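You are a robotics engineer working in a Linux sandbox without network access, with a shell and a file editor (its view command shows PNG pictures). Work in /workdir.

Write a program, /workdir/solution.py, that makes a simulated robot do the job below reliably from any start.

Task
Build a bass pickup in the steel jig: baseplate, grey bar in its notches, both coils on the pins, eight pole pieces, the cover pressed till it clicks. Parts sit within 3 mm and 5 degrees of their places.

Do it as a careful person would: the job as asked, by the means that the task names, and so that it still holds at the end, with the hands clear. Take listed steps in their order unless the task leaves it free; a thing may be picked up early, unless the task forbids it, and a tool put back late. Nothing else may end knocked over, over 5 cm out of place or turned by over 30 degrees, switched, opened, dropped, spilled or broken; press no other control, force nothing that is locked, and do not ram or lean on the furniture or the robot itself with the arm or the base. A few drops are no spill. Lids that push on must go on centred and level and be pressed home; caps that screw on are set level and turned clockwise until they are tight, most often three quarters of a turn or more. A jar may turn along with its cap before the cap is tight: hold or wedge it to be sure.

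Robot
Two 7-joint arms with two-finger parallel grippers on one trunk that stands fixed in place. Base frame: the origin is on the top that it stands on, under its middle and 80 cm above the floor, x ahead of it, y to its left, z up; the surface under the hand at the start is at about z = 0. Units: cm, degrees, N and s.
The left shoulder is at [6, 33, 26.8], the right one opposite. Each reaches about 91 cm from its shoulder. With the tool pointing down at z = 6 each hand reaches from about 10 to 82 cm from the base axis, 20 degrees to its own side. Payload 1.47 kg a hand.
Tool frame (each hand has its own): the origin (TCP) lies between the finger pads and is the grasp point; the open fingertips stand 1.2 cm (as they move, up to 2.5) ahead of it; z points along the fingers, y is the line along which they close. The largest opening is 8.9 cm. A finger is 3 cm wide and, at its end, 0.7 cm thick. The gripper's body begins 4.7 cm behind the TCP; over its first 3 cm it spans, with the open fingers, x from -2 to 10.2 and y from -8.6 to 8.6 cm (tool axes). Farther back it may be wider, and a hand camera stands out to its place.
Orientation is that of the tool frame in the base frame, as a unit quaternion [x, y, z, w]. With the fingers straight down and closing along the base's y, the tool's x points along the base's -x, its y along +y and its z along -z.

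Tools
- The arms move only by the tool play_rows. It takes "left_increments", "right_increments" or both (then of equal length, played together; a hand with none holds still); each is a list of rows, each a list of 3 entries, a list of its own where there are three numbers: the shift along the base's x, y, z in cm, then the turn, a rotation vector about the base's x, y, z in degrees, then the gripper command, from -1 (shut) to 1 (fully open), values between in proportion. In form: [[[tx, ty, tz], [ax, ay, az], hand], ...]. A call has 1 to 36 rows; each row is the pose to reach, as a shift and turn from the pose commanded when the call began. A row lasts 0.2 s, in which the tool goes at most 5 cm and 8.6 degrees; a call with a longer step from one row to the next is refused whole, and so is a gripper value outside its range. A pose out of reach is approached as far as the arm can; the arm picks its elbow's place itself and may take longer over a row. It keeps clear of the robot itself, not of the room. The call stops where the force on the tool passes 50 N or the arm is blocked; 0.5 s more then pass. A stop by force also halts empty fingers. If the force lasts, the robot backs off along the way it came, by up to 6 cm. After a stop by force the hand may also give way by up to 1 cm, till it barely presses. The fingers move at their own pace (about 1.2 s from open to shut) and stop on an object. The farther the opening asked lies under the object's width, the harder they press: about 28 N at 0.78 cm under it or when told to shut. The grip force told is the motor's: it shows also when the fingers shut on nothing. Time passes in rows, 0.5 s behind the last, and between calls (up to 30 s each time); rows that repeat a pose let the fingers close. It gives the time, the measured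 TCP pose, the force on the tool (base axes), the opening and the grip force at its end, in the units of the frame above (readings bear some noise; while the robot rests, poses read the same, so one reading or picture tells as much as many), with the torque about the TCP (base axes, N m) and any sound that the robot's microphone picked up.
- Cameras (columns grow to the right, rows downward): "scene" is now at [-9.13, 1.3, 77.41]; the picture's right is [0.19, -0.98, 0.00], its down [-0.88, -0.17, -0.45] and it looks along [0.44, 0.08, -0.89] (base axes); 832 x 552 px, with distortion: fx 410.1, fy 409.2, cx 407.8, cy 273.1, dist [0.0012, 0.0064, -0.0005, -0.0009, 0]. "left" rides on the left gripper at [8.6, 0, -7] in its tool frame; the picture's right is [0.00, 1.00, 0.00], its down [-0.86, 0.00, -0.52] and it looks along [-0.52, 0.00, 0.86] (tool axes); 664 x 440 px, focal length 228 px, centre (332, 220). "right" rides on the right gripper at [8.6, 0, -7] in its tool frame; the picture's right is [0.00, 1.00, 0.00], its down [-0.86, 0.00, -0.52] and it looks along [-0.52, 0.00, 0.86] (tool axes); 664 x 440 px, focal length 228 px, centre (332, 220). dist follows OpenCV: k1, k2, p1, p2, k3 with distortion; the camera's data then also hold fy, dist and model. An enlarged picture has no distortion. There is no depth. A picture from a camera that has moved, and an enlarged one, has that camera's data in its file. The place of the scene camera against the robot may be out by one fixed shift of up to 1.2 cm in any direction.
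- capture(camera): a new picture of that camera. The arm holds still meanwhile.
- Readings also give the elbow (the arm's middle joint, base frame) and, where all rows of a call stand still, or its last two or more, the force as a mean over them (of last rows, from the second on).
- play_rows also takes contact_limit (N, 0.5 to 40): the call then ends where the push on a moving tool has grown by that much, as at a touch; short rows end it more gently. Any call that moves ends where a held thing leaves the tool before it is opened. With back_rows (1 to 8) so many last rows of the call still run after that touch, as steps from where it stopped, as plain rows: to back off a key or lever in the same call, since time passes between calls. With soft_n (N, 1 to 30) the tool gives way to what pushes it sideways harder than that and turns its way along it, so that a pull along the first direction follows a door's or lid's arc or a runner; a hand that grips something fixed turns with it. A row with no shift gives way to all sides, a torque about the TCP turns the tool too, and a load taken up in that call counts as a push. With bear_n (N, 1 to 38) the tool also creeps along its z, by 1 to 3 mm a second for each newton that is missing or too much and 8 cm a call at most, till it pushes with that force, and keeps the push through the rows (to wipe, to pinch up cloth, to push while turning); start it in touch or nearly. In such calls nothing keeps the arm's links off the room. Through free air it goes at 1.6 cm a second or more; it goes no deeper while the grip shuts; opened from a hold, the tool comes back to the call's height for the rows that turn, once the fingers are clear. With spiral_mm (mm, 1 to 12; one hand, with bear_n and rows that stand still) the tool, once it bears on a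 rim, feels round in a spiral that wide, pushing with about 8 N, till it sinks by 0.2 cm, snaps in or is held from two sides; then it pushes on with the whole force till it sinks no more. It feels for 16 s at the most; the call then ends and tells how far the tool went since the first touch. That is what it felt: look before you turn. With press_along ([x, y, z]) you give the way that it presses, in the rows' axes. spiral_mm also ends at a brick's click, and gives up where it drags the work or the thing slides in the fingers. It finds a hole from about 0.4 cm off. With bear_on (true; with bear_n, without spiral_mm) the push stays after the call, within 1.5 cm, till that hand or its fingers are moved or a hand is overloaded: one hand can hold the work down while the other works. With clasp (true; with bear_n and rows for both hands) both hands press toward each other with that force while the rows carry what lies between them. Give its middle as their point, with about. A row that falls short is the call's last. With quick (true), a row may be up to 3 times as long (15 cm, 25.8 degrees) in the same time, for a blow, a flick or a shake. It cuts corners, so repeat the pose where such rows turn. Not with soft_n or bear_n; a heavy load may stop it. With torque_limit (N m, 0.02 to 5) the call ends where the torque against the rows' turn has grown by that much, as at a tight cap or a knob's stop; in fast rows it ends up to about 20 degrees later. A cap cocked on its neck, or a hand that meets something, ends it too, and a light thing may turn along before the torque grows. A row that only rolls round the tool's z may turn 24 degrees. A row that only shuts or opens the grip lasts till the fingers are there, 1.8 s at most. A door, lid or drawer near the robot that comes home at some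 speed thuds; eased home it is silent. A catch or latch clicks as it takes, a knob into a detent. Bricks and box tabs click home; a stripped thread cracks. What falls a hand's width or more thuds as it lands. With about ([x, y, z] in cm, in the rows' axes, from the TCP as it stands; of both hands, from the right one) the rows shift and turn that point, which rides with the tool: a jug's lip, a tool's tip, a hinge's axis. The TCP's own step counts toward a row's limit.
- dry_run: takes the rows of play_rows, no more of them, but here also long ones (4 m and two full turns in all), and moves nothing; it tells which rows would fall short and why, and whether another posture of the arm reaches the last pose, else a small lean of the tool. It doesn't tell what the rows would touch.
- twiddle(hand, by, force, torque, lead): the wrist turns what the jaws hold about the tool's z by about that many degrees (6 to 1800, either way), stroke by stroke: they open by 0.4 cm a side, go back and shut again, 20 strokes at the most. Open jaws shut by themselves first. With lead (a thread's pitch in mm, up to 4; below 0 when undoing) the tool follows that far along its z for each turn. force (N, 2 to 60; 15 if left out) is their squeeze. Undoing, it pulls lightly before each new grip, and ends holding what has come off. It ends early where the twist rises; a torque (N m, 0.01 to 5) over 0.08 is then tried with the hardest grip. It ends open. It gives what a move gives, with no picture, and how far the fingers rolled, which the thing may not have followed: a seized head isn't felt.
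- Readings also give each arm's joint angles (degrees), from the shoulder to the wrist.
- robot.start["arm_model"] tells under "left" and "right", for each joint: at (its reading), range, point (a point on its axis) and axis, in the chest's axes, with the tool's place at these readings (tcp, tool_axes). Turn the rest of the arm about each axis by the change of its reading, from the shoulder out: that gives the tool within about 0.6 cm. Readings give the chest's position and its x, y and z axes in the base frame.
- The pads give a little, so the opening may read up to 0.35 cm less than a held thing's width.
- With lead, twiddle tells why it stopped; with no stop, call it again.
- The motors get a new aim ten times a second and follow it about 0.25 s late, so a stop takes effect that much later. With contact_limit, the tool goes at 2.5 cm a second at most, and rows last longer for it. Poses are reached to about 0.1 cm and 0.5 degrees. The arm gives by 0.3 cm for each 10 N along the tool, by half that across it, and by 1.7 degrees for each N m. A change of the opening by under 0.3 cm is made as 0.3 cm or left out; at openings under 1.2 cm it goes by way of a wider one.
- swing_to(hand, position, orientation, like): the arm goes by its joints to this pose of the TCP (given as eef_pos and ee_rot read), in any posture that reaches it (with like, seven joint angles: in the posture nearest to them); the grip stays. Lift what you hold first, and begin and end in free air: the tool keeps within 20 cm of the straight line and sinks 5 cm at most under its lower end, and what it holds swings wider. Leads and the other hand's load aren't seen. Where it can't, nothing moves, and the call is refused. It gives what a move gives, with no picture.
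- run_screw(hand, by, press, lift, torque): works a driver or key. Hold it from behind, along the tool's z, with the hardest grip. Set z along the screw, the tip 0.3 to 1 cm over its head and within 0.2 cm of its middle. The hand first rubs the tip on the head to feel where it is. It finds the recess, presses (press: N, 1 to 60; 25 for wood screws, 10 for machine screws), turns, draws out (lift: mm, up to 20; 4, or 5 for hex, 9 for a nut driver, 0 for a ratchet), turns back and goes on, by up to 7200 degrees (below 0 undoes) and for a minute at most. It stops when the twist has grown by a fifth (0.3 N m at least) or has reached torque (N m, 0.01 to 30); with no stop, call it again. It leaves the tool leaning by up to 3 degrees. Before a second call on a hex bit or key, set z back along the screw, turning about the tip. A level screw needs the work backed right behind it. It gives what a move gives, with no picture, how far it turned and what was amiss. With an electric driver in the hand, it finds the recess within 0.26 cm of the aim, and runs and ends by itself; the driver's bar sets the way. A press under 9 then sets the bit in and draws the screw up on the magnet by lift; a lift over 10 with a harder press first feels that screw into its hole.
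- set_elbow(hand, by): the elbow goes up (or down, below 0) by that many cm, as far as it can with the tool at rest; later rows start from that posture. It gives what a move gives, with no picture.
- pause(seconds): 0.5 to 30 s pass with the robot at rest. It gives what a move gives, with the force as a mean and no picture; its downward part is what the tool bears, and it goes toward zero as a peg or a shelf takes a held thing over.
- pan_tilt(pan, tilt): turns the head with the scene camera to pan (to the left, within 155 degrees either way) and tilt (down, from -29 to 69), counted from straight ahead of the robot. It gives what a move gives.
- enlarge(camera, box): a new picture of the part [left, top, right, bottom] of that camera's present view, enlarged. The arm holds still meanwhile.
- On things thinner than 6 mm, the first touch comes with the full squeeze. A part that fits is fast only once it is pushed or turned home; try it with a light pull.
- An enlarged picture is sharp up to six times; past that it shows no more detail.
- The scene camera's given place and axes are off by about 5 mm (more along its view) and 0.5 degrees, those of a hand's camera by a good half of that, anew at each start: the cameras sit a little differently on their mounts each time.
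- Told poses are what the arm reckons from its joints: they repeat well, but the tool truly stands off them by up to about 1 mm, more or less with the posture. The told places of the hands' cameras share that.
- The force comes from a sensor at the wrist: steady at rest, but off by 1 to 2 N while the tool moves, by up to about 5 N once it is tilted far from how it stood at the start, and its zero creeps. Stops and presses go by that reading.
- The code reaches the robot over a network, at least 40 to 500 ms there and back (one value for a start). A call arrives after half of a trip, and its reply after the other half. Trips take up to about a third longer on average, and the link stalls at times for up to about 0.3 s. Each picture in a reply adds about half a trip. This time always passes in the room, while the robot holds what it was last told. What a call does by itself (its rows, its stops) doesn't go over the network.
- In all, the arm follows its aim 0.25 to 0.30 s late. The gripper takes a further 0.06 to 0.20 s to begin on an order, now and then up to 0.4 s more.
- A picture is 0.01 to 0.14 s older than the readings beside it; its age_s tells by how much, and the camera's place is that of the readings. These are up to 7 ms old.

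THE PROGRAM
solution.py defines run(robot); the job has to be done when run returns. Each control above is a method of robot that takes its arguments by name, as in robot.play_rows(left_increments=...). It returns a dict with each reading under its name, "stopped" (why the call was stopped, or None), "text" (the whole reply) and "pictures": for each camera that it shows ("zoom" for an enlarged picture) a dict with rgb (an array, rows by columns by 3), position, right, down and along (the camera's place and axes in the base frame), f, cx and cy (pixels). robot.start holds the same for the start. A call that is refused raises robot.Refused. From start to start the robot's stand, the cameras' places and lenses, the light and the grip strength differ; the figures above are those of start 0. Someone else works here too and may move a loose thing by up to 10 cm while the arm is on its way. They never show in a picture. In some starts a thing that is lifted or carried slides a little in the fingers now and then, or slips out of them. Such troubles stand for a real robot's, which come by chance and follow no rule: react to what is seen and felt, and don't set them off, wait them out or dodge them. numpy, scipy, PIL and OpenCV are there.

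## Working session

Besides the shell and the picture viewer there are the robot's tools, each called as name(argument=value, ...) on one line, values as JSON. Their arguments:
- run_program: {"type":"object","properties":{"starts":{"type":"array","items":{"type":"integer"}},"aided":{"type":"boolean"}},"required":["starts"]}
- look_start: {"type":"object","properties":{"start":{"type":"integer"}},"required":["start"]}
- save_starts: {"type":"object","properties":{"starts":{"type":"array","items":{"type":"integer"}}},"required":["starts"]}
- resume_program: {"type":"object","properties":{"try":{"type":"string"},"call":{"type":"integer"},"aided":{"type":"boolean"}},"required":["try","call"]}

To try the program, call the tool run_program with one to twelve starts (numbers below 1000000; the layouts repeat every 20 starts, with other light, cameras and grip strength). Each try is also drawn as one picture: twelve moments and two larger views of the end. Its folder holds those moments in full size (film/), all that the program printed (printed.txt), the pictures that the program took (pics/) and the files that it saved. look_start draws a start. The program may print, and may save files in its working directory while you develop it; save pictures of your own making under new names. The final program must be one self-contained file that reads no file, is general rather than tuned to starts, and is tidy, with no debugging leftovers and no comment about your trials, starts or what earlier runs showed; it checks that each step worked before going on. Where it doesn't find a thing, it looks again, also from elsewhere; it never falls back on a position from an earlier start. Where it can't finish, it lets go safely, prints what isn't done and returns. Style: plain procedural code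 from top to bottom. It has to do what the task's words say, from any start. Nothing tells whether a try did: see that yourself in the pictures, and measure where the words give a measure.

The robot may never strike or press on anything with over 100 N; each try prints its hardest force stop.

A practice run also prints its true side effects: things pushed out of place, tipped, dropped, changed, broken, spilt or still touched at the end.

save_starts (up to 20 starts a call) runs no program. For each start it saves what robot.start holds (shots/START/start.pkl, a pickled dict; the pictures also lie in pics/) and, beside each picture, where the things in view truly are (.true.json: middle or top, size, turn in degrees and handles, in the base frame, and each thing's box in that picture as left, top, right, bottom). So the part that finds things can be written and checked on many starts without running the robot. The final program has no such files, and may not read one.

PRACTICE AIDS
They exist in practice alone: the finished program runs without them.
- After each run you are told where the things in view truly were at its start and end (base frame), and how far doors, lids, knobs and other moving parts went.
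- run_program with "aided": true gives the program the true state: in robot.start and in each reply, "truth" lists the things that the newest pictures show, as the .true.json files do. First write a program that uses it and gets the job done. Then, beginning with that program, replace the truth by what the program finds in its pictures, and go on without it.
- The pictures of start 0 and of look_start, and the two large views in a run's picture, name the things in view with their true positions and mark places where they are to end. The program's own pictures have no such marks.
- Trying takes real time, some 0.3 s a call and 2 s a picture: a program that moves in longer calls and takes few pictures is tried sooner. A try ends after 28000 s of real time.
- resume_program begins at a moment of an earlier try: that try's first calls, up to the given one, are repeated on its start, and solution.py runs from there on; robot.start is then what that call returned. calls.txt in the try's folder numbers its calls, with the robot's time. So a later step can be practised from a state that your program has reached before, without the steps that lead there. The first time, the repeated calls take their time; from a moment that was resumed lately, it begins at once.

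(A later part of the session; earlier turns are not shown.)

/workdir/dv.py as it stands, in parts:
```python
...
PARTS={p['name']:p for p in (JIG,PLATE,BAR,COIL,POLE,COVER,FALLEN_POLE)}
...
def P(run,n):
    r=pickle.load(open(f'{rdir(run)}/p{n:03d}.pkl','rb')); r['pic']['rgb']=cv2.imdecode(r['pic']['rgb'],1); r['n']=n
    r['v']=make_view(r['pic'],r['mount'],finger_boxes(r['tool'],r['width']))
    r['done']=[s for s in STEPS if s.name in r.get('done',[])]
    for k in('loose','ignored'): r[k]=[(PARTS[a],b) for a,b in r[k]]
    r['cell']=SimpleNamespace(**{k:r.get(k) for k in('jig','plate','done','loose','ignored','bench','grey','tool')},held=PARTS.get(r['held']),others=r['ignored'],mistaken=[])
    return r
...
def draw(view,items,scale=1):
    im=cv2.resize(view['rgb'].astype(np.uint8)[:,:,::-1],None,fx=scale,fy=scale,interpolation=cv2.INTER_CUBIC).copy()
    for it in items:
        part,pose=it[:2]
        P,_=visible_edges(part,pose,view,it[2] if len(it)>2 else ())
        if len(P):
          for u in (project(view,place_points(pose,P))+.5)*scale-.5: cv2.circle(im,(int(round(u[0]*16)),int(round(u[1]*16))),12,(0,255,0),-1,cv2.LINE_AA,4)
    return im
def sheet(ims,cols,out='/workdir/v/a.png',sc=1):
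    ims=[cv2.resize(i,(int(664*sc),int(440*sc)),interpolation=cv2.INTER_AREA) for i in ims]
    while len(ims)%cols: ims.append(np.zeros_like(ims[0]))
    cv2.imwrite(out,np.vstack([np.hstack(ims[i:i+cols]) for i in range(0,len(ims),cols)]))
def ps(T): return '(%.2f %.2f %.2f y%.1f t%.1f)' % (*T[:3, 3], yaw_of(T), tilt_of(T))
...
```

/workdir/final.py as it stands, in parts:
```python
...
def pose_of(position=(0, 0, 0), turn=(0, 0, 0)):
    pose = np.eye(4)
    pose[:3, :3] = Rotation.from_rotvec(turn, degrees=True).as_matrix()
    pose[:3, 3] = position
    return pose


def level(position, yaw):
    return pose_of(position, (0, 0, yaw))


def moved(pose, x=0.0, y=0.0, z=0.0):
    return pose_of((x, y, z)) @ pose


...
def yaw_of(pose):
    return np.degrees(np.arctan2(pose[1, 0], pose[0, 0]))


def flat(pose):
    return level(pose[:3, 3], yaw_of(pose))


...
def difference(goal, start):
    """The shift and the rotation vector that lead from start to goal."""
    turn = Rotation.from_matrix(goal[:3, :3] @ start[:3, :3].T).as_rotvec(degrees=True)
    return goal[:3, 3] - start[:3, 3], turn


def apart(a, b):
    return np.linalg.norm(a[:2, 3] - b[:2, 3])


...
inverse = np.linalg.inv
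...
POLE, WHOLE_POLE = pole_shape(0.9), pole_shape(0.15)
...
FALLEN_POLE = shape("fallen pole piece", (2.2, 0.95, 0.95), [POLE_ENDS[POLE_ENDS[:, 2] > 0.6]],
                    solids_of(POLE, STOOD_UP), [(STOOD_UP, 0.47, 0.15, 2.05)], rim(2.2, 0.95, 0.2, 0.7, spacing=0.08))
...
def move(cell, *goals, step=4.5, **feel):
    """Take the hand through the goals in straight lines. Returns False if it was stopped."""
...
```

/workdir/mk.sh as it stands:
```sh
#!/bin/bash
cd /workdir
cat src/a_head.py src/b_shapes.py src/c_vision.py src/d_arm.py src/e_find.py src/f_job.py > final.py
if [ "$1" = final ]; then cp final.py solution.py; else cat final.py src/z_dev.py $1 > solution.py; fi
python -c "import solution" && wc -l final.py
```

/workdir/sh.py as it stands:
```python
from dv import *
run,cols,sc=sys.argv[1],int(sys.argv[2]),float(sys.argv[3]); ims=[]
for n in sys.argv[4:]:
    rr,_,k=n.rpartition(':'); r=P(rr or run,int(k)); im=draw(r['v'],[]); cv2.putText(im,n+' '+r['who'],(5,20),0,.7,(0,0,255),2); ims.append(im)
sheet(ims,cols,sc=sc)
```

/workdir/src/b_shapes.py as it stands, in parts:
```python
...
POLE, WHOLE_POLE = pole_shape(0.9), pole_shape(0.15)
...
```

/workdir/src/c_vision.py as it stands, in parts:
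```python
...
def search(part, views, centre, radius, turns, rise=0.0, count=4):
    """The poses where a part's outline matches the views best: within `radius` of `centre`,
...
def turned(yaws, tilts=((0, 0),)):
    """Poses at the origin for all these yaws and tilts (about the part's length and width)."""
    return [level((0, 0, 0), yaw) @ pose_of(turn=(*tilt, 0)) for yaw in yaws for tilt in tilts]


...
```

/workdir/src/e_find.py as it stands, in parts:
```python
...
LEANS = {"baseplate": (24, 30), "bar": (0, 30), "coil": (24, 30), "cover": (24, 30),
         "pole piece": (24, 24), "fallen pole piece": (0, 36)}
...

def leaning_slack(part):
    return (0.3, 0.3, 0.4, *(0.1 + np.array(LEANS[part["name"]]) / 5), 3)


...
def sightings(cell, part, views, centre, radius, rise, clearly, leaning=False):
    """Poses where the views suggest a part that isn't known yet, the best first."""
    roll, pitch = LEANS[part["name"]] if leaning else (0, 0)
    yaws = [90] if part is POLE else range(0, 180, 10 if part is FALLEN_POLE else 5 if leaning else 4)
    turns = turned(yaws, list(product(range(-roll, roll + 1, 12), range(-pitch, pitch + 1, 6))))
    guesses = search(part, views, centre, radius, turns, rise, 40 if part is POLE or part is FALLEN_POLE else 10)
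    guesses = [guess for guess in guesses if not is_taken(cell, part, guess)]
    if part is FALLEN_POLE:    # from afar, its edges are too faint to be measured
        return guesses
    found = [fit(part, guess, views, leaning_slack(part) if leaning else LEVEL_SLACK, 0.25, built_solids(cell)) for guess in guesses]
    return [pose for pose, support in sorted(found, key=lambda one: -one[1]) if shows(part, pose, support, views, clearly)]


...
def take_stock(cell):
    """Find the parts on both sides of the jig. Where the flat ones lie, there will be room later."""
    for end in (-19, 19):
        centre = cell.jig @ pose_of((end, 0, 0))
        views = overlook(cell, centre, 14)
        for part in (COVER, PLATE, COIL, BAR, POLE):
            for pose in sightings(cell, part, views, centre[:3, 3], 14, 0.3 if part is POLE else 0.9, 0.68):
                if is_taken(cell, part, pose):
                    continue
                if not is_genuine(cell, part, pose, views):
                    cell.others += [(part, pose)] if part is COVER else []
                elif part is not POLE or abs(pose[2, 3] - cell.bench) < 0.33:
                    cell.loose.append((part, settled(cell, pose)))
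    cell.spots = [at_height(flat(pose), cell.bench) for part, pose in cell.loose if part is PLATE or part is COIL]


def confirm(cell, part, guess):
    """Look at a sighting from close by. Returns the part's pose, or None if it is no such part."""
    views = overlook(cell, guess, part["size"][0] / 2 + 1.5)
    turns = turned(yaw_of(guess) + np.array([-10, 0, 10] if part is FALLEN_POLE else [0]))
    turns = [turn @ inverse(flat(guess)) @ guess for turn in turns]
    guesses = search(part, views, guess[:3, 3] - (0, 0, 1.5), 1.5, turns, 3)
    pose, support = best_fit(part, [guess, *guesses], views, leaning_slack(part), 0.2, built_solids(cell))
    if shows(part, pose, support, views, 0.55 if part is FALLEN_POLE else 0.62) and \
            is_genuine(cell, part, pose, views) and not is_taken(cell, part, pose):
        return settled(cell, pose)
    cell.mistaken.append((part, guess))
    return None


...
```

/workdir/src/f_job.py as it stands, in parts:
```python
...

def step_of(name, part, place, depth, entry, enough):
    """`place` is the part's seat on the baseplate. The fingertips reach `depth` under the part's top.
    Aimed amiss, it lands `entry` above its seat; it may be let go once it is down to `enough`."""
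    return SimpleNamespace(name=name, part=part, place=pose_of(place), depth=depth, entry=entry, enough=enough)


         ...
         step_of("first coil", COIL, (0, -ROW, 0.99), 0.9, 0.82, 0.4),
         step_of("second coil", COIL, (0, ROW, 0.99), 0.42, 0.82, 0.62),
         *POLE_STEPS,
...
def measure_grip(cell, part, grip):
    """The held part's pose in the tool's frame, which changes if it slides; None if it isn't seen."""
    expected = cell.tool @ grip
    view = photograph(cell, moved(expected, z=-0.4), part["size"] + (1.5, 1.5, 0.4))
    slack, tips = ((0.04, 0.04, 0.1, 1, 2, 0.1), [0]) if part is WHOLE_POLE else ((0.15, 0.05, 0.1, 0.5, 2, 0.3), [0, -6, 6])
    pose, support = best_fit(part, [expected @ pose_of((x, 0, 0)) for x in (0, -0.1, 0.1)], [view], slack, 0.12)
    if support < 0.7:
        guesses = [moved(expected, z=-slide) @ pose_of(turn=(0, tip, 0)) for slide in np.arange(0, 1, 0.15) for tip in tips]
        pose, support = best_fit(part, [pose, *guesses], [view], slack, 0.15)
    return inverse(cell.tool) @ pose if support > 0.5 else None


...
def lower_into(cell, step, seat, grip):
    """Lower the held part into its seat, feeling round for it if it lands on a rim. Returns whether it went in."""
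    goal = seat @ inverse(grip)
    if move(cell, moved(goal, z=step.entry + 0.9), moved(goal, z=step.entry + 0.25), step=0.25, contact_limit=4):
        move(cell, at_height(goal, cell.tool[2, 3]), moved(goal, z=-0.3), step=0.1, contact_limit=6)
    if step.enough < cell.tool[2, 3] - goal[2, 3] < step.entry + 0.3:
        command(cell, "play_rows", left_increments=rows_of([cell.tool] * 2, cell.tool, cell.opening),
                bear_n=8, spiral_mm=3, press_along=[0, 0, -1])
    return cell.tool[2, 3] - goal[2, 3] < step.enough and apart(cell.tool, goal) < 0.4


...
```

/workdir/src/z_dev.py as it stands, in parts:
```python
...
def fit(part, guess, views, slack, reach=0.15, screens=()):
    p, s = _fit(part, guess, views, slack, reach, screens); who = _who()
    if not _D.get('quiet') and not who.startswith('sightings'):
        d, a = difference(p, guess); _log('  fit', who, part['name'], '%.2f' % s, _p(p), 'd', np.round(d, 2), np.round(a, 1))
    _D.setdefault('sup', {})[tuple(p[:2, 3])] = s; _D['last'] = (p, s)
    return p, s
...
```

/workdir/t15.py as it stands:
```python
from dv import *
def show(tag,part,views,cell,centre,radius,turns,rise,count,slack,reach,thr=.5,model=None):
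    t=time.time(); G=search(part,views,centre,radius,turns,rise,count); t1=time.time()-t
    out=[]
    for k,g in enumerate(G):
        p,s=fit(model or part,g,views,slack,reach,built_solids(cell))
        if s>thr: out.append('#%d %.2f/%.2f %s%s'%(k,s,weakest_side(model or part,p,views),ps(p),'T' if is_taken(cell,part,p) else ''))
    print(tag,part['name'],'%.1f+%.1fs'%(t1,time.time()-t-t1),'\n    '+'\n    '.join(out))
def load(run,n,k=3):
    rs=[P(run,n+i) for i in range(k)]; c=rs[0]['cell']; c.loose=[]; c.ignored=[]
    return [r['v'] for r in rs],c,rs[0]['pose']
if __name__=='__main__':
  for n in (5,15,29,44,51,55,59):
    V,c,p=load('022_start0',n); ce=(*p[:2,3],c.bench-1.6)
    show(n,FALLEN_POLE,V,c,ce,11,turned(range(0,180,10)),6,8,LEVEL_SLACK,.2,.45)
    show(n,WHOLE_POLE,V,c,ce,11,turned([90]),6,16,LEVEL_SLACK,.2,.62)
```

```bash
cd /workdir && python - <<'E'
s=open('src/e_find.py').read()
s=s.replace("0.3 if part is POLE else 0.9, 0.68)","0.3 if part is POLE else 0.9, 0.65)")
open('src/e_find.py','w').write(s)
s=open('src/f_job.py').read()
s=s.replace('''def step_of(name, part, place, depth, entry, enough):
    """`place` is the part's seat on the baseplate. The fingertips reach `depth` under the part's top.
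    Aimed amiss, it lands `entry` above its seat; it may be let go once it is down to `enough`."""
    return SimpleNamespace(name=name, part=part, place=pose_of(place), depth=depth, entry=entry, enough=enough)
''','''def step_of(name, part, place, depth, entry, enough, aside=0.0):
    """`place` is the part's seat on the baseplate. The fingertips reach `depth` under the part's top. Aimed amiss,
    it lands `entry` above its seat, and till there it keeps `aside`; it may be let go once it is down to `enough`."""
    return SimpleNamespace(name=name, part=part, place=pose_of(place), depth=depth, entry=entry, enough=enough, aside=aside)
''').replace("0.42, 0.82, 0.62),","0.42, 0.82, 0.62, aside=0.25),")
s=s.replace('''    goal = seat @ inverse(grip)
    if move(cell, moved(goal, z=step.entry + 0.9), moved(goal, z=step.entry + 0.25), step=0.25, contact_limit=4):
''','''    goal = seat @ inverse(grip)
    approach = [seat @ pose_of((0, step.aside, step.entry + height)) @ inverse(grip) for height in (0.9, 0.25)]
    if move(cell, *approach, step=0.25, contact_limit=4):
''')
open('src/f_job.py','w').write(s)
E
./mk.sh
```

```text
1035 final.py
```

run_program(starts=[26,0,8,13])

```text
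start 26: the program ran to its end; ended at 562 s after 294 calls; force stops 0; side effects: none; picture: runs/028_start26/film.png
truly, at the start (base frame, cm): brass baseplate middle [34.7, 36.5, 2.5], turned -90.0 degrees; grey bar middle [20.8, 36.5, 2.6], turned -90.0 degrees; copper coil middle [26.7, 36.5, 2.2], turned -90.0 degrees; copper coil middle [31.7, 26.0, 2.2], turned 0.0 degrees; pole piece middle [20.7, 1.0, 2.7], turned -90.0 degrees; pole piece middle [20.7, -3.2, 2.7], turned -90.0 degrees; pole piece middle [20.7, -7.4, 2.7], turned -90.0 degrees; pole piece middle [20.7, -11.6, 2.7], turned -90.0 degrees; pole piece middle [24.9, 1.0, 2.7], turned -90.0 degrees; pole piece middle [24.9, -3.2, 2.7], turned -90.0 degrees; pole piece middle [24.9, -7.4, 2.7], turned -90.0 degrees; pole piece middle [24.9, -11.6, 2.7], turned -90.0 degrees; black pickup cover middle [33.0, 0.0, 2.7], turned 0.0 degrees; black neck bolt middle [45.0, 39.0, 4.0], turned -98.0 degrees; mahogany trial block middle [45.0, 39.0, 1.8], turned -98.0 degrees; pencil middle [47.5, 22.0, 0.8], turned -82.0 degrees
truly, at the end (base frame, cm): brass baseplate middle [28.4, 13.5, 4.3], turned -90.0 degrees; copper coil middle [27.1, 13.5, 5.0], turned -90.0 degrees; copper coil middle [29.6, 13.5, 5.0], turned -90.0 degrees; pole piece middle [27.1, 10.6, 4.9], turned -91.0 degrees; pole piece middle [27.1, 12.5, 4.9], turned -90.0 degrees; pole piece middle [27.1, 14.4, 4.9], turned -107.0 degrees; pole piece middle [27.2, 16.3, 4.9], turned -90.0 degrees; pole piece middle [29.6, 10.6, 4.9], turned -90.0 degrees; pole piece middle [29.6, 12.5, 4.9], turned -90.0 degrees; pole piece middle [29.6, 14.4, 4.9], turned -90.0 degrees; pole piece middle [29.7, 16.3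, 4.9], turned -91.0 degrees; black pickup cover middle [28.4, 13.5, 4.9], turned -90.0 degrees; steel pickup jig middle [28.3, 13.5, 2.7], turned -90.0 degrees; pickup assembly board middle [28.3, 13.5, 2.3], turned -90.0 degrees; cardboard sheet middle [33.9, 13.0, 0.2], turned -89.0 degrees; brass threaded insert middle [45.6, 8.5, 1.0], turned -70.0 degrees
truly, parts that move: left bench drawer slides from 0 (shut) to 340 (open) mm: 0 at the start, 0 to 0 on the way, 0 at the end; right bench drawer slides from 0 (shut) to 340 (open) mm: 0 at the start, 0 to 0 on the way, 0 at the end
The pickup is built and its cover has clicked.
t 561.7 real 993 pics 88 slip@389 lost:pole piece@394 pole6:spiral

start 0: the program ran to its end; ended at 749 s after 359 calls; force stops 0; side effects: none; picture: runs/028_start0/film.png
truly, at the start (base frame, cm): brass baseplate middle [34.7, 31.5, 2.5], turned -90.0 degrees; grey bar middle [20.8, 31.5, 2.6], turned -90.0 degrees; copper coil middle [26.7, 31.5, 2.2], turned -90.0 degrees; copper coil middle [31.7, 21.0, 2.2], turned 0.0 degrees; pole piece middle [20.7, -4.0, 2.7], turned -90.0 degrees; pole piece middle [20.7, -8.2, 2.7], turned -90.0 degrees; pole piece middle [20.7, -12.4, 2.7], turned -90.0 degrees; pole piece middle [20.7, -16.6, 2.7], turned -90.0 degrees; pole piece middle [24.9, -4.0, 2.7], turned -90.0 degrees; pole piece middle [24.9, -8.2, 2.7], turned -90.0 degrees; pole piece middle [24.9, -12.4, 2.7], turned -90.0 degrees; pole piece middle [24.9, -16.6, 2.7], turned -90.0 degrees; black pickup cover middle [33.0, -5.0, 2.7], turned 0.0 degrees; black neck bolt middle [45.0, 34.0, 4.0], turned -98.0 degrees; mahogany trial block middle [45.0, 34.0, 1.8], turned -98.0 degrees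; pencil middle [47.5, 17.0, 0.8], turned -82.0 degrees
truly, at the end (base frame, cm): brass baseplate middle [28.2, 8.4, 4.3], turned -90.0 degrees; copper coil middle [27.0, 8.5, 5.0], turned -90.0 degrees; copper coil middle [29.5, 8.5, 5.0], turned -90.0 degrees; pole piece middle [27.0, 5.6, 4.9], turned -91.0 degrees; pole piece middle [27.0, 7.5, 4.9], turned -91.0 degrees; pole piece middle [27.0, 9.4, 4.9], turned -90.0 degrees; pole piece middle [27.0, 11.3, 4.9], turned -91.0 degrees; pole piece middle [29.5, 5.6, 4.9], turned -92.0 degrees; pole piece middle [29.5, 7.5, 4.9], turned -89.0 degrees; pole piece middle [29.5, 9.4, 4.9], turned -90.0 degrees; pole piece middle [29.5, 11.3, 4.9], turned -90.0 degrees; black pickup cover middle [28.2, 8.4, 4.9], turned -90.0 degrees; steel pickup jig middle [28.3, 8.4, 2.7], turned -90.0 degrees; pickup assembly board middle [28.3, 8.4, 2.3], turned -90.0 degrees; cardboard sheet middle [33.9, 7.9, 0.2], turned -89.0 degrees; brass threaded insert middle [45.6, 3.4, 1.0], turned -70.0 degrees
truly, parts that move: left bench drawer slides from 0 (shut) to 340 (open) mm: 0 at the start, 0 to 0 on the way, 0 at the end; right bench drawer slides from 0 (shut) to 340 (open) mm: 0 at the start, 0 to 0 on the way, 0 at the end
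The pickup is built and its cover has clicked.
t 749.2 real 1260 pics 112 first coil:spiral slip@234 lost:coil@239 slip@283 lost:coil@287 lost:coil@329 pole3:spiral pole6:spiral slip@665 lost:cover@670 cover:spiral

start 8: the program ran to its end; ended at 583 s after 273 calls; force stops 0; side effects: none; picture: runs/028_start8/film.png
truly, at the start (base frame, cm): brass baseplate middle [34.7, 31.5, 2.5], turned -90.0 degrees; grey bar middle [20.8, 31.5, 2.6], turned -90.0 degrees; copper coil middle [26.7, 31.5, 2.2], turned -90.0 degrees; copper coil middle [31.7, 21.0, 2.2], turned 0.0 degrees; pole piece middle [20.7, -4.0, 2.7], turned -90.0 degrees; pole piece middle [20.7, -8.2, 2.7], turned -90.0 degrees; pole piece middle [20.7, -12.4, 2.7], turned -90.0 degrees; pole piece middle [20.7, -16.6, 2.7], turned -90.0 degrees; pole piece middle [24.9, -4.0, 2.7], turned -90.0 degrees; pole piece middle [24.9, -8.2, 2.7], turned -90.0 degrees; pole piece middle [24.9, -12.4, 2.7], turned -90.0 degrees; pole piece middle [24.9, -16.6, 2.7], turned -90.0 degrees; black pickup cover middle [33.0, -5.0, 2.7], turned 0.0 degrees; steel threaded insert middle [42.5, -5.0, 1.0], turned -70.0 degrees; black neck bolt middle [45.0, 34.0, 4.0], turned -98.0 degrees; long hex key middle [42.6, -18.6, 1.4], turned -12.0 degrees
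truly, at the end (base frame, cm): brass baseplate middle [28.3, 8.4, 4.3], turned -90.0 degrees; grey bar middle [28.3, 8.4, 4.1], turned -90.0 degrees; copper coil middle [27.0, 8.4, 5.0], turned -90.0 degrees; copper coil middle [29.5, 8.4, 5.0], turned -90.0 degrees; pole piece middle [27.0, 5.6, 4.9], turned -92.0 degrees; pole piece middle [27.0, 7.5, 4.9], turned -89.0 degrees; pole piece middle [27.0, 9.4, 4.9], turned -89.0 degrees; pole piece middle [27.0, 11.3, 4.9], turned -90.0 degrees; pole piece middle [29.5, 5.6, 4.9], turned -90.0 degrees; pole piece middle [29.5, 7.5, 4.9], turned -89.0 degrees; pole piece middle [29.5, 9.4, 4.9], turned -88.0 degrees; pole piece middle [29.5, 11.3, 4.9], turned -90.0 degrees; black pickup cover middle [28.3, 8.4, 4.9], turned -90.0 degrees; steel pickup jig middle [28.3, 8.4, 2.7], turned -90.0 degrees; pickup assembly board middle [28.3, 8.4, 2.3], turned -90.0 degrees; cardboard sheet middle [33.9, 8.0, 0.2], turned -89.0 degrees
truly, parts that move: drill quill slides from 0 (shut) to 60 (open) mm: 48.6 at the start, 48.6 to 48.6 on the way, 48.6 at the end; left bench drawer slides from 0 (shut) to 340 (open) mm: 0 at the start, 0 to 0 on the way, 0 at the end; right bench drawer slides from 0 (shut) to 340 (open) mm: 0 at the start, 0 to 0 on the way, 0 at the end
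The pickup is built and its cover has clicked.
t 582.6 real 1002 pics 80 second coil:spiral

start 13: the program ran to its end; ended at 506 s after 273 calls; force stops 0; side effects: none; picture: runs/028_start13/film.png
truly, at the start (base frame, cm): brass baseplate middle [34.7, 21.5, 2.5], turned -90.0 degrees; grey bar middle [20.8, 21.5, 2.6], turned -90.0 degrees; copper coil middle [26.7, 21.5, 2.2], turned -90.0 degrees; copper coil middle [31.7, 11.0, 2.2], turned 0.0 degrees; pole piece middle [20.7, -14.0, 2.7], turned -90.0 degrees; pole piece middle [20.7, -18.2, 2.7], turned -90.0 degrees; pole piece middle [20.7, -22.4, 2.7], turned -90.0 degrees; pole piece middle [20.7, -26.6, 2.7], turned -90.0 degrees; pole piece middle [24.9, -14.0, 2.7], turned -90.0 degrees; pole piece middle [24.9, -18.2, 2.7], turned -90.0 degrees; pole piece middle [24.9, -22.4, 2.7], turned -90.0 degrees; pole piece middle [24.9, -26.6, 2.7], turned -90.0 degrees; black pickup cover middle [33.0, -15.0, 2.7], turned 0.0 degrees; long hex key middle [42.6, -28.6, 1.4], turned -12.0 degrees; steel threaded insert middle [42.5, -15.0, 1.0], turned -70.0 degrees; steel pickup jig middle [28.2, -1.5, 2.7], turned -90.0 degrees
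truly, at the end (base frame, cm): brass baseplate middle [28.3, -1.7, 4.3], turned -91.0 degrees; copper coil middle [27.0, -1.7, 5.0], turned -91.0 degrees; copper coil middle [29.5, -1.7, 5.0], turned -91.0 degrees; pole piece middle [27.0, -4.5, 4.9], turned -119.0 degrees; pole piece middle [27.0, -2.6, 4.9], turned -90.0 degrees; pole piece middle [27.1, -0.7, 4.9], turned -91.0 degrees; pole piece middle [27.0, 1.2, 4.9], turned -91.0 degrees; pole piece middle [29.5, -4.6, 4.9], turned -90.0 degrees; pole piece middle [29.5, -2.7, 4.9], turned -91.0 degrees; pole piece middle [29.6, -0.8, 4.9], turned -91.0 degrees; pole piece middle [29.6, 1.1, 4.9], turned -91.0 degrees; black pickup cover middle [28.3, -1.7, 4.9], turned -90.0 degrees; steel pickup jig middle [28.3, -1.6, 2.7], turned -90.0 degrees; pickup assembly board middle [28.3, -1.7, 2.3], turned -90.0 degrees; cardboard sheet middle [33.8, -2.1, 0.2], turned -89.0 degrees; brass threaded insert middle [45.5, -6.6, 1.0], turned -70.0 degrees
truly, parts that move: left bench drawer slides from 0 (shut) to 340 (open) mm: 0 at the start, 0 to 0 on the way, 0 at the end; right bench drawer slides from 0 (shut) to 340 (open) mm: 0 at the start, 0 to 0 on the way, 0 at the end
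The pickup is built and its cover has clicked.
t 506.5 real 890 pics 80 second coil:spiral
```

```bash
cd /workdir && cp -r src src_old2; awk '($1>=228 && $1<=400) || $1>=660' runs/028_start0/log.txt | grep -v "   \. \|   pole \|PIC\|FAKE" | cut -c1-140; awk '($1>=315 && $1<=331)' runs/028_start0/log.txt | grep "   \. " | cut -c1-140;  awk '($1>=385 && $1<=440)' runs/028_start26/log.txt | grep -v "   \. \|   pole \|PIC\|FAKE" | cut -c1-140
```

```text
231   best look_at<pick coil 0.92 (26.74 31.51 1.63 y89.8 t0.0) d [ 0.   -0.    0.01] [ 0. -0. -0.]
235 SLIPPED carry<put_in (26.79 21.98 9.89 y-90.1 t0.2)
244   found coil 0.99/0.98 (26.85 26.05 1.65 y90.1 t0.1) ok
270   best confirm<confirm coil 0.98 (26.84 26.03 1.68 y90.2 t0.2) d [-0.01 -0.02  0.03] [-0.1  0.   0.1]
270   found coil 0.98/0.99 (26.84 26.03 1.68 y90.2 t0.2) ok
270 CONFIRM coil weak 0.99 (26.84 26.03 1.62 y90.2 t0.0)
270 CHOSE coil (26.84 26.03 1.62 y90.2 t0.0)
276   best look_at<pick coil 0.95 (26.83 26.10 1.62 y90.2 t0.0) d [-0.01  0.06  0.01] [ 0. -0. -0.]
281   best look_at<pick coil 0.91 (26.86 26.09 1.63 y90.1 t0.0) d [ 0.03 -0.    0.01] [ 0. -0. -0.]
284 SLIPPED carry<put_in (26.86 26.08 10.03 y-90.0 t0.4)
293   found coil 0.98/0.97 (26.78 26.08 1.69 y89.8 t0.1) ok
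315   best confirm<confirm coil 0.98 (26.80 26.07 1.73 y89.9 t0.4) d [ 0.01 -0.01  0.04] [-0.3  0.1  0.1]
315   found coil 0.98/0.97 (26.80 26.07 1.73 y89.9 t0.4) ok
315 CONFIRM coil weak 0.97 (26.80 26.07 1.62 y89.9 t0.0)
315 CHOSE coil (26.80 26.07 1.62 y89.9 t0.0)
320   best look_at<pick coil 0.92 (26.81 26.11 1.63 y89.8 t0.0) d [0.01 0.04 0.01] [ 0.  -0.  -0.1]
326   best look_at<pick coil 0.17 (26.33 25.51 1.63 y91.0 t0.0) d [-0.48 -0.6  -0.  ] [ 0.  -0.   1.2]
334   found coil 0.97/0.95 (33.81 23.26 1.70 y88.3 t0.1) ok
362   best confirm<confirm coil 0.98 (33.82 23.30 1.68 y88.3 t0.1) d [ 0.01  0.04 -0.02] [-0.   0.1 -0. ]
362   found coil 0.98/0.98 (33.82 23.30 1.68 y88.3 t0.1) ok
362 CONFIRM coil weak 0.98 (33.82 23.30 1.62 y88.3 t0.0)
362 CHOSE coil (33.82 23.30 1.62 y88.3 t0.0)
367   best look_at<pick coil 0.93 (33.81 23.32 1.63 y88.3 t0.0) d [-0.    0.02  0.01] [ 0. -0.  0.]
372   best look_at<pick coil 0.95 (33.81 23.32 1.63 y88.3 t0.0) d [-0.    0.01  0.01] [ 0. -0. -0.]
379   best measure_grip<put_in coil 0.90 (26.99 8.60 6.62 y89.9 t0.4) d [0.04 0.02 0.03] [ 0.1  0.  -0. ]
385 LOWER second coil True off [0.02 0.04 0.29] 
391   fit inspect<build jig 0.90 (28.19 8.48 1.64 y90.0 t0.0) d [ 0.02 -0.    0.02] [0. 0. 0.]
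391   best inspect<build stack 0.91 (28.25 8.54 3.53 y89.9 t0.0) d [ 0.02 -0.03  0.02] [-0.   0.  -0.1]
391   fit is_seated<is_seated coil 0.93 (27.01 8.52 4.53 y89.9 t1.0) d [ 0.01 -0.02  0.01] [-0.3 -1.   0. ]
391 CHOSE pole piece (24.91 -3.97 1.62 y90.0 t0.0)
394   best look_at<pick pole piece 0.97 (24.93 -4.00 1.62 y90.0 t0.0) d [ 0.02 -0.03  0.  ] [-0.  0. -0.]
400   best look_at<pick pole piece 0.96 (24.93 -3.94 1.62 y90.0 t0.0) d [-0.    0.06  0.  ] [ 0.  0. -0.]
663   best look_at<pick cover 0.94 (33.03 -5.06 1.63 y-0.2 t0.0) d [-0.03  0.    0.  ] [-0. -0.  0.]
666 SLIPPED carry<put_in (32.99 -4.99 9.68 y-0.2 t0.2)
678   found cover 0.94/0.90 (33.18 -4.79 1.64 y177.9 t0.1) ok
706   best confirm<confirm cover 0.94 (33.18 -4.79 1.63 y177.9 t0.1) d [-0.    0.   -0.01] [0.1 0.1 0. ]
706   found cover 0.94/0.91 (33.18 -4.79 1.63 y177.9 t0.1) ok
706 CONFIRM cover weak 0.91 (33.18 -4.79 1.62 y177.9 t0.0)
706 CHOSE cover (33.18 -4.79 1.62 y177.9 t0.0)
714   best look_at<pick cover 0.95 (33.16 -4.78 1.63 y177.9 t0.0) d [-0.02  0.01  0.01] [0. 0. 0.]
720   best look_at<pick cover 0.94 (33.11 -4.79 1.63 y178.0 t0.0) d [-0.04 -0.01  0.01] [-0.  -0.   0.1]
728   best measure_grip<put_in cover 0.87 (28.17 8.42 7.06 y89.8 t0.3) d [-0.01 -0.02  0.01] [ 0.1  0.1 -0. ]
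737 LOWER cover True off [-0.07 -0.01  0.06] SPIRAL from [ 0.11 -0.02  1.81]
746   fit inspect<build jig 0.87 (28.30 8.49 1.63 y89.8 t0.0) d [0.05 0.01 0.01] [ 0.  -0.  -0.1]
746   best inspect<build stack 0.89 (28.26 8.43 3.50 y89.9 t0.0) d [ 0.01 -0.09 -0.03] [-0. -0. -0.]
746   fit is_seated<is_seated cover 0.90 (28.27 8.43 3.89 y89.9 t0.1) d [ 0.01 -0.   -0.01] [-0.1 -0.   0. ]
749 REAL {'pan_': 2, 'capt': 2, 'enla': 100, 'play': 717, 'swin': 14, 'playC': 221} cpu 174
315    . travel<overlook  (32.72 26.17 15.47 y90.3 t0.3) w 8.83 F [0.3, 0.1, -0.2]   [19, -35, -5, 160, -3, 54, -73]
320    . travel<pick  (26.81 26.07 9.32 y89.8 t0.3) w 3.33 F [0.2, 0.2, -0.2]   [19, -42, -1, 176, -1, 46, -71]
322    . travel<pick  (26.82 26.04 9.50 y89.8 t0.3) w 3.33 F [0.0, 0.3, -0.9]   [19, -42, -1, 176, -1, 47, -71]
326    . pick<fit_part  (26.83 26.19 4.86 y89.8 t0.3) w 3.33 F [0.2, 0.1, 0.1]   [19, -30, -2, 179, -2, 31, -71]
328    . set_fingers<let_go  (26.83 26.19 4.87 y89.8 t0.3) w 4.19 F [0.0, 0.3, 0.1]   [19, -30, -2, 179, -2, 31, -71]
329    . let_go<pick  (26.81 26.19 11.62 y89.8 t0.4) w 4.19 F [-0.1, 0.1, -0.5]   [20, -47, -2, 174, -2, 53, -71]
331    . travel<overlook  (27.13 25.11 19.59 y90.0 t0.2) w 8.9 F [0.3, 0.4, -0.3]   [21, -52, 0, 162, 0, 70, -69]
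388   best look_at<pick pole piece 0.95 (20.71 -7.35 1.65 y90.0 t0.0) d [0.   0.05 0.  ] [ 0.  0. -0.]
390 SLIPPED carry<put_in (20.65 -7.43 10.23 y-89.8 t0.5)
399   found pole piece 0.73/0.57 (20.68 -8.05 1.75 y90.0 t0.0) ok
423   best confirm<confirm pole piece 0.68 (20.77 -7.88 1.84 y90.1 t5.7) d [0.09 0.17 0.09] [ 4.9 -3.  -0. ]
423   found pole piece 0.68/0.63 (20.77 -7.88 1.84 y90.1 t5.7) ok
423 CONFIRM pole piece weak 0.63 (20.77 -7.88 1.64 y90.1 t0.0)
423 CHOSE pole piece (20.77 -7.88 1.64 y90.1 t0.0)
428   best look_at<pick pole piece 0.73 (20.71 -7.96 1.64 y90.1 t0.0) d [-0.07 -0.07  0.  ] [-0.  0. -0.]
435   best look_at<pick pole piece 0.74 (20.70 -7.85 1.64 y90.1 t0.0) d [-0.    0.11  0.  ] [0. 0. 0.]
```

```bash
cd /workdir && awk '($1>=415 && $1<=455)' runs/028_start26/log.txt | grep -v "   pole \|FAKE" | cut -c1-140 | grep -v travel; N=$(awk '($1>=417 && $1<=436)' runs/028_start26/log.txt | grep PIC | awk '{print $3}' | xargs); python sh.py 028_start26 3 0.6 $N
```

```text
420 PIC 66 overlook<confirm
421 PIC 67 overlook<confirm
423 PIC 68 overlook<confirm
423   best confirm<confirm pole piece 0.68 (20.77 -7.88 1.84 y90.1 t5.7) d [0.09 0.17 0.09] [ 4.9 -3.  -0. ]
423   found pole piece 0.68/0.63 (20.77 -7.88 1.84 y90.1 t5.7) ok
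423 CONFIRM pole piece weak 0.63 (20.77 -7.88 1.64 y90.1 t0.0)
423 CHOSE pole piece (20.77 -7.88 1.64 y90.1 t0.0)
428 PIC 69 look_at<pick
428   best look_at<pick pole piece 0.73 (20.71 -7.96 1.64 y90.1 t0.0) d [-0.07 -0.07  0.  ] [-0.  0. -0.]
435    . pick<fit_part  (20.69 -7.97 5.41 y90.0 t0.3) w 1.88 F [-0.2, -0.3, 0.7]   [36, 13, 34, 136, -13, 34, -10]
435 PIC 70 look_at<pick
435   best look_at<pick pole piece 0.74 (20.70 -7.85 1.64 y90.1 t0.0) d [-0.    0.11  0.  ] [0. 0. 0.]
437    . set_fingers<pick  (20.71 -8.00 5.45 y90.0 t0.4) w 0.92 F [-0.3, -0.5, 0.5]   [36, 13, 34, 136, -13, 33, -10]
439    . carry<put_in  (20.69 -8.01 10.90 y90.0 t0.3) w 0.92 F [-0.3, -0.2, -0.1]   [33, 4, 37, 134, -4, 42, -17]
442    . carry<put_in  (27.10 14.30 10.81 y90.0 t0.3) w 0.92 F [-0.3, -0.5, 0.1]   [27, -28, 16, 164, 11, 43, -57]
442 PIC 71 measure_grip<put_in
442   best measure_grip<put_in pole piece 0.63 (27.10 14.45 7.00 y90.0 t0.5) d [-0.   -0.   -0.01] [0.  0.5 0. ]
442   best measure_grip<put_in pole piece 0.63 (27.10 14.45 6.99 y90.0 t0.6) d [-0.   -0.   -0.01] [-0.1  0.1  0. ]
444    . lower_into<lower_into  (26.97 14.15 9.83 y90.0 t0.6) w 0.92 F [-0.2, -0.4, 0.7]   [27, -26, 17, 165, 12, 40, -56]
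447    . lower_into<lower_into  (27.03 14.21 9.30 y89.5 t0.7) w 0.92 F [-0.5, -0.5, 1.5] 10 force on the tool changed  [27, -25, 17, 165, 11
```

View /workdir/v/a.png

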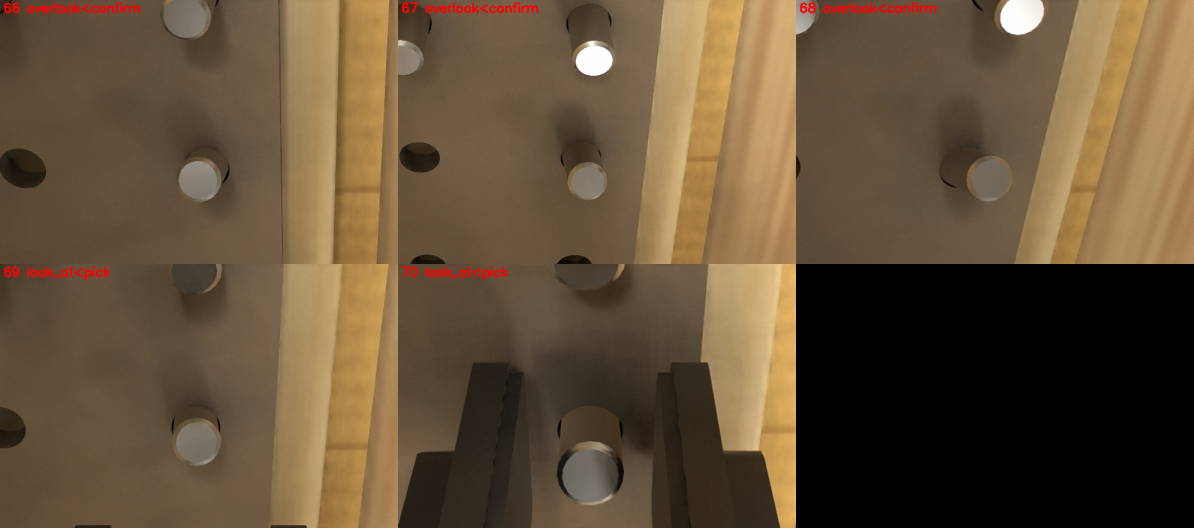

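```bash
cd /workdir && cat > t25.py <<'E'
from t15 import *
V,c,p=load('028_start26',66)
g=level((20.68,-8.05,1.75),90)
for name,turns in (('level',turned([90])),('tilts',turned([90],list(product(range(-24,25,8),repeat=2))))):
    t=time.time(); G=search(POLE,V,g[:3,3]-(0,0,1.5),1.5,turns,3)
    for q in G:
        for m in (POLE,WHOLE_POLE):
            r,s=fit(m,q,V,leaning_slack(POLE),.2); print(name,ps(q),'%.2f'%s,ps(r),np.round(difference(r,flat(r))[1],1))
    print(time.time()-t)
r=P('028_start26',71); e=moved(r['pose'],z=.4)
for tip in (-18,-12,-6,0,6,12,18):
  best=max((fit(WHOLE_POLE,moved(e,z=-sl)@pose_of((0,0,2),(0,tip,0))@pose_of((0,0,-2)),[r['v']],(0.04,0.04,0.1,1,2,0.1),.15) for sl in np.arange(-.45,1,.15)),key=lambda f:f[1])
  print(tip,'%.2f'%best[1],ps(best[0]))
sheet([draw(r['v'],[])],1,sc=.7)
E
python t25.py; awk '($1>=447 && $1<=475)' runs/028_start26/log.txt | grep -v "   pole \|FAKE" | cut -c1-140 | head -5
```

```text
level (20.68 -8.09 1.85 y90.0 t0.0) 0.66 (20.74 -7.92 1.83 y90.0 t4.4) [ 3.9 -2.1 -0.1]
level (20.68 -8.09 1.85 y90.0 t0.0) 0.59 (20.79 -7.84 1.84 y90.2 t6.9) [ 5.9 -3.6 -0.2]
level (20.57 -8.66 2.61 y90.0 t0.0) 0.39 (20.45 -8.49 2.55 y89.9 t4.6) [3.  3.5 0.1]
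level (20.57 -8.66 2.61 y90.0 t0.0) 0.31 (20.51 -8.53 2.56 y90.0 t2.7) [2.1 1.7 0. ]
level (20.83 -7.44 0.25 y90.0 t0.0) 0.36 (20.76 -7.32 0.10 y90.0 t1.6) [ 1.5 -0.7 -0. ]
level (20.83 -7.44 0.25 y90.0 t0.0) 0.29 (20.85 -7.36 0.16 y90.0 t2.5) [ 1.1 -2.2 -0. ]
level (20.79 -8.01 0.55 y90.0 t0.0) 0.34 (20.86 -7.92 0.48 y90.0 t1.7) [-1.3 -1.1  0. ]
level (20.79 -8.01 0.55 y90.0 t0.0) 0.29 (20.81 -7.88 0.44 y90.0 t1.1) [-1.1 -0.3  0. ]
2.229952573776245
tilts (20.68 -7.25 2.00 y90.0 t24.0) 0.91 (20.72 -7.31 1.98 y90.0 t22.6) [22.6 -0.6 -0.1]
tilts (20.68 -7.25 2.00 y90.0 t24.0) 0.88 (20.69 -7.28 2.00 y90.0 t23.4) [23.4  0.1  0. ]
tilts (20.11 -7.25 2.07 y86.4 t28.8) 0.78 (20.24 -7.23 2.06 y86.1 t28.0) [25.5 11.8  2.9]
tilts (20.11 -7.25 2.07 y86.4 t28.8) 0.65 (20.06 -7.14 2.15 y85.1 t33.0) [28.7 16.4  4.6]
tilts (20.38 -7.82 1.85 y89.4 t11.3) 0.77 (20.46 -7.59 1.88 y88.6 t15.9) [14.7  6.   0.8]
tilts (20.38 -7.82 1.85 y89.4 t11.3) 0.62 (20.43 -7.62 1.89 y88.6 t15.7) [14.2  6.8  0.9]
tilts (21.25 -7.25 2.07 y93.6 t28.8) 0.78 (21.07 -7.22 2.04 y93.8 t27.1) [ 25.2 -10.   -2.5]
tilts (21.25 -7.25 2.07 y93.6 t28.8) 0.67 (21.04 -7.39 1.97 y92.7 t22.4) [20.5 -9.2 -1.8]
4.291888952255249
-18 0.92 (27.10 15.07 7.19 y90.0 t21.4)
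-12 0.72 (27.08 14.87 7.03 y90.0 t11.9)
-6 0.70 (27.08 14.66 7.08 y90.0 t7.8)
0 0.63 (27.09 14.44 7.06 y90.0 t1.0)
6 0.57 (27.10 14.24 7.00 y90.0 t6.4)
12 0.58 (27.10 14.02 7.14 y90.0 t11.0)
18 0.50 (27.08 13.83 6.20 y90.0 t17.8)
447    . lower_into<lower_into  (27.03 14.21 9.30 y89.5 t0.7) w 0.92 F [-0.5, -0.5, 1.5] 10 force on the tool changed  [27, -25, 17, 165, 11
457    . lower_into<lower_into  (26.94 14.35 8.31 y89.7 t1.5) w 0.92 F [0.4, 0.3, 1.1] 2 (left hand): it sank and bears again, or is  [27, -
457 LOWER pole piece 6 True off [-0.05  0.07  0.6 ] SPIRAL from [ 0.03 -0.01  1.6 ]
459    . set_fingers<let_go  (26.94 14.34 8.31 y89.7 t1.4) w 1.79 F [-0.2, -0.4, 0.6]   [27, -24, 16, 167, 12, 36, -58]
459    . let_go<put_in  (26.93 14.33 11.66 y89.7 t1.6) w 1.79 F [0.1, -0.5, 0.5]   [28, -30, 15, 164, 12, 44, -58]
```

```bash
cd /workdir && python - <<'E'
s=open('src/e_find.py').read()
s=s.replace('''def leaning_slack(part):''','''def leans_of(part):
    roll, pitch = LEANS[part["name"]]
    return list(product(range(-roll, roll + 1, 12), range(-pitch, pitch + 1, 6)))


def leaning_slack(part):''')
s=s.replace('''    roll, pitch = LEANS[part["name"]] if leaning else (0, 0)
    yaws = [90] if part is POLE else range(0, 180, 10 if part is FALLEN_POLE else 5 if leaning else 4)
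    turns = turned(yaws, list(product(range(-roll, roll + 1, 12), range(-pitch, pitch + 1, 6))))
''','''    yaws = [90] if part is POLE else range(0, 180, 10 if part is FALLEN_POLE else 5 if leaning else 4)
    turns = turned(yaws, leans_of(part)) if leaning else turned(yaws)
''')
s=s.replace('''    turns = turned(yaw_of(guess) + np.array([-10, 0, 10] if part is FALLEN_POLE else [0]))
    turns = [turn @ inverse(flat(guess)) @ guess for turn in turns]
''','''    turns = turned(yaw_of(guess) + np.array([-10, 0, 10] if part is FALLEN_POLE else [0]), leans_of(part))
''')
open('src/e_find.py','w').write(s)
s=open('src/f_job.py').read()
s=s.replace('''    slack, tips = ((0.04, 0.04, 0.1, 1, 2, 0.1), [0]) if part is WHOLE_POLE else ((0.15, 0.05, 0.1, 0.5, 2, 0.3), [0, -6, 6])
''','''    slack = (0.04, 0.04, 0.1, 1, 2, 0.1) if part is WHOLE_POLE else (0.15, 0.05, 0.1, 0.5, 2, 0.3)
''').replace('''        guesses = [moved(expected, z=-slide) @ pose_of(turn=(0, tip, 0)) for slide in np.arange(0, 1, 0.15) for tip in tips]
''','''        top = pose_of((0, 0, part["size"][2]))
        guesses = [moved(expected, z=-slide) @ top @ pose_of(turn=(0, tip, 0)) @ inverse(top)
                   for slide in np.arange(0, 1, 0.15) for tip in range(-18, 19, 6)]
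''')
open('src/f_job.py','w').write(s)
E
cat > t26.py <<'E'
from t15 import *
import re
# replay all confirms offline
for d in sorted(glob.glob('runs/02[3-9]_start*'))[int(sys.argv[1])::2]:
    run=os.path.basename(d); cf=None; seen=[]
    for l in open(d+'/log.txt'):
        if ' PIC ' in l and 'confirm' in l: cf=int(l.split()[2])-2
        if 'CONFIRM' in l:
            part=PARTS[l.split('CONFIRM ')[1].split(' weak')[0]]; V,c,g=load(run,cf); r=P(run,cf); c.loose=r['loose']; c.others=r['ignored']
            if any(apart(g,h)<.4 for h in seen): continue
            seen.append(g)
            overlook=lambda *a:V; S=[]; bf=best_fit
            def best_fit(*a):
                S.append(bf(*a)); return S[-1]
            g=level(g[:3,3],{FALLEN_POLE['name']:None}.get(part['name'],90) or 0) if 0 else g
            m=re.search(r'y(\S+) t',l); g=level(g[:3,3],float(m.group(1)) if m else 90)
            p=confirm.__class__(confirm.__code__,globals())(c,part,g); best_fit=bf
            print(run,l.strip().replace('CONFIRM ','')[:70],'=> %.2f'%S[0][1],ps(S[0][0]),'OK' if p is not None else '-',flush=True)
E
(python t26.py 0 > v/o0.txt 2>&1 & python t26.py 1 > v/o1.txt 2>&1; wait); cat v/o0.txt v/o1.txt | sed 's/ piece//; s/_start/s/' | cut -c1-150
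```

```text
023s0 335 fallen pole weak 0.81 (27.24 -1.85 1.60 y92.7 t0.0) => 0.79 (27.26 -1.91 1.69 y94.8 t0.2) OK
025s0 563 pole weak 0.96 (21.50 -6.90 2.41 y90.0 t0.0) => 0.91 (21.48 -6.90 2.41 y90.0 t0.8) OK
025s0 616 fallen pole weak 0.70 (24.28 -0.89 1.60 y35.6 t0.0) => 0.90 (24.28 -0.89 1.68 y35.7 t0.0) OK
025s0 812 fallen pole weak -1.00 None => 0.45 (24.95 -0.86 1.77 y99.1 t42.0) -
025s0 1003 pole weak -1.00 None => 0.77 (29.10 6.27 4.00 y87.9 t24.5) -
027s20 148 baseplate weak 0.88 (34.84 31.39 1.62 y90.2 t0.0) => 0.87 (34.84 31.39 1.63 y90.2 t0.3) OK
028s0 270 coil weak 0.99 (26.84 26.03 1.62 y90.2 t0.0) => 0.99 (26.84 26.03 1.69 y90.2 t0.2) OK
028s0 362 coil weak 0.98 (33.82 23.30 1.62 y88.3 t0.0) => 0.98 (33.82 23.30 1.68 y88.3 t0.2) OK
028s0 706 cover weak 0.91 (33.18 -4.79 1.62 y177.9 t0.0) => 0.94 (33.18 -4.79 1.63 y177.9 t0.1) OK
028s26 423 pole weak 0.63 (20.77 -7.88 1.64 y90.1 t0.0) => 0.91 (20.72 -7.31 1.98 y90.1 t22.6) OK
024s0 509 fallen pole weak 0.84 (27.28 -1.90 1.60 y93.2 t0.0) => 0.81 (27.29 -1.93 1.66 y94.9 t0.3) OK
026s0 652 pole weak 0.97 (20.80 -8.44 1.60 y90.0 t0.0) => 0.96 (20.80 -8.42 1.72 y90.0 t0.5) OK
026s0 727 fallen pole weak 0.69 (28.23 -4.85 1.60 y1.8 t0.0) => 0.86 (28.22 -4.70 1.64 y2.3 t0.7) OK
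026s0 864 fallen pole weak 0.81 (30.30 7.21 5.81 y172.4 t0.0) => 0.86 (30.29 7.21 5.80 y172.8 t0.8) OK
026s0 1004 pole weak 0.93 (24.73 0.67 2.52 y90.0 t0.0) => 0.93 (24.72 0.60 2.53 y89.9 t1.8) OK
026s0 1129 fallen pole weak 0.79 (5.21 14.25 0.03 y88.3 t0.0) => 0.81 (5.20 14.26 0.02 y88.2 t0.4) OK
026s0 1249 fallen pole weak 0.73 (6.65 14.49 0.07 y90.1 t0.0) => 0.74 (6.64 14.52 0.06 y89.7 t5.8) OK
027s26 288 coil weak 0.91 (26.60 23.40 3.13 y91.4 t16.6) => 0.87 (26.60 23.40 3.14 y91.4 t16.7) OK
027s26 347 coil weak 0.99 (34.71 36.65 1.62 y90.2 t0.0) => 0.97 (34.71 36.64 1.71 y90.2 t0.8) OK
027s26 526 pole weak -1.00 None => 0.52 (20.75 1.98 0.49 y90.0 t27.0) -
027s26 614 fallen pole weak -1.00 None => 0.50 (30.87 -6.20 1.03 y89.5 t12.2) -
027s26 620 pole weak -1.00 None => 0.48 (31.16 -6.71 0.02 y92.7 t26.7) -
027s26 748 pole weak -1.00 None => 0.50 (10.60 33.58 -1.87 y89.9 t2.2) -
027s26 756 pole weak -1.00 None => 0.48 (8.65 37.62 -0.95 y90.0 t7.0) -
027s26 787 pole weak -1.00 None => 0.35 (30.55 -13.11 -0.40 y89.9 t4.0) -
027s26 852 pole weak -1.00 None => 0.52 (35.76 -14.16 6.10 y90.0 t7.5) -
027s26 1028 pole weak 0.96 (24.45 1.20 2.44 y90.0 t0.0) => 0.97 (24.45 1.22 2.44 y90.0 t0.5) OK
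027s26 1102 fallen pole weak 0.87 (23.24 4.24 1.62 y90.2 t0.0) => 0.89 (23.24 4.24 1.71 y90.2 t0.1) OK
027s26 1402 fallen pole weak -1.00 None => 0.42 (30.93 -10.46 1.30 y89.6 t4.1) -
027s26 1506 pole weak -1.00 None => 0.19 (5.05 28.71 0.55 y92.7 t28.0) -
027s26 1532 pole weak -1.00 None => 0.64 (45.31 38.91 3.98 y90.0 t9.2) -
027s26 1538 pole weak 0.74 (45.08 38.91 3.97 y90.0 t2.6) => 0.72 (45.07 38.86 3.98 y90.0 t3.5) -
027s26 1878 fallen pole weak -1.00 None => 0.43 (30.91 -11.58 1.12 y90.0 t6.0) -
027s26 1960 pole weak -1.00 None => 0.32 (30.82 -14.17 2.58 y90.0 t8.5) -
027s26 1965 pole weak -1.00 None => 0.35 (31.72 -13.37 -0.04 y88.1 t27.3) -
027s26 1971 fallen pole weak -1.00 None => 0.48 (30.90 -13.93 1.16 y89.6 t11.6) -
027s26 2032 pole weak -1.00 None => 0.63 (7.17 -27.31 -2.87 y87.4 t24.3) OK
```

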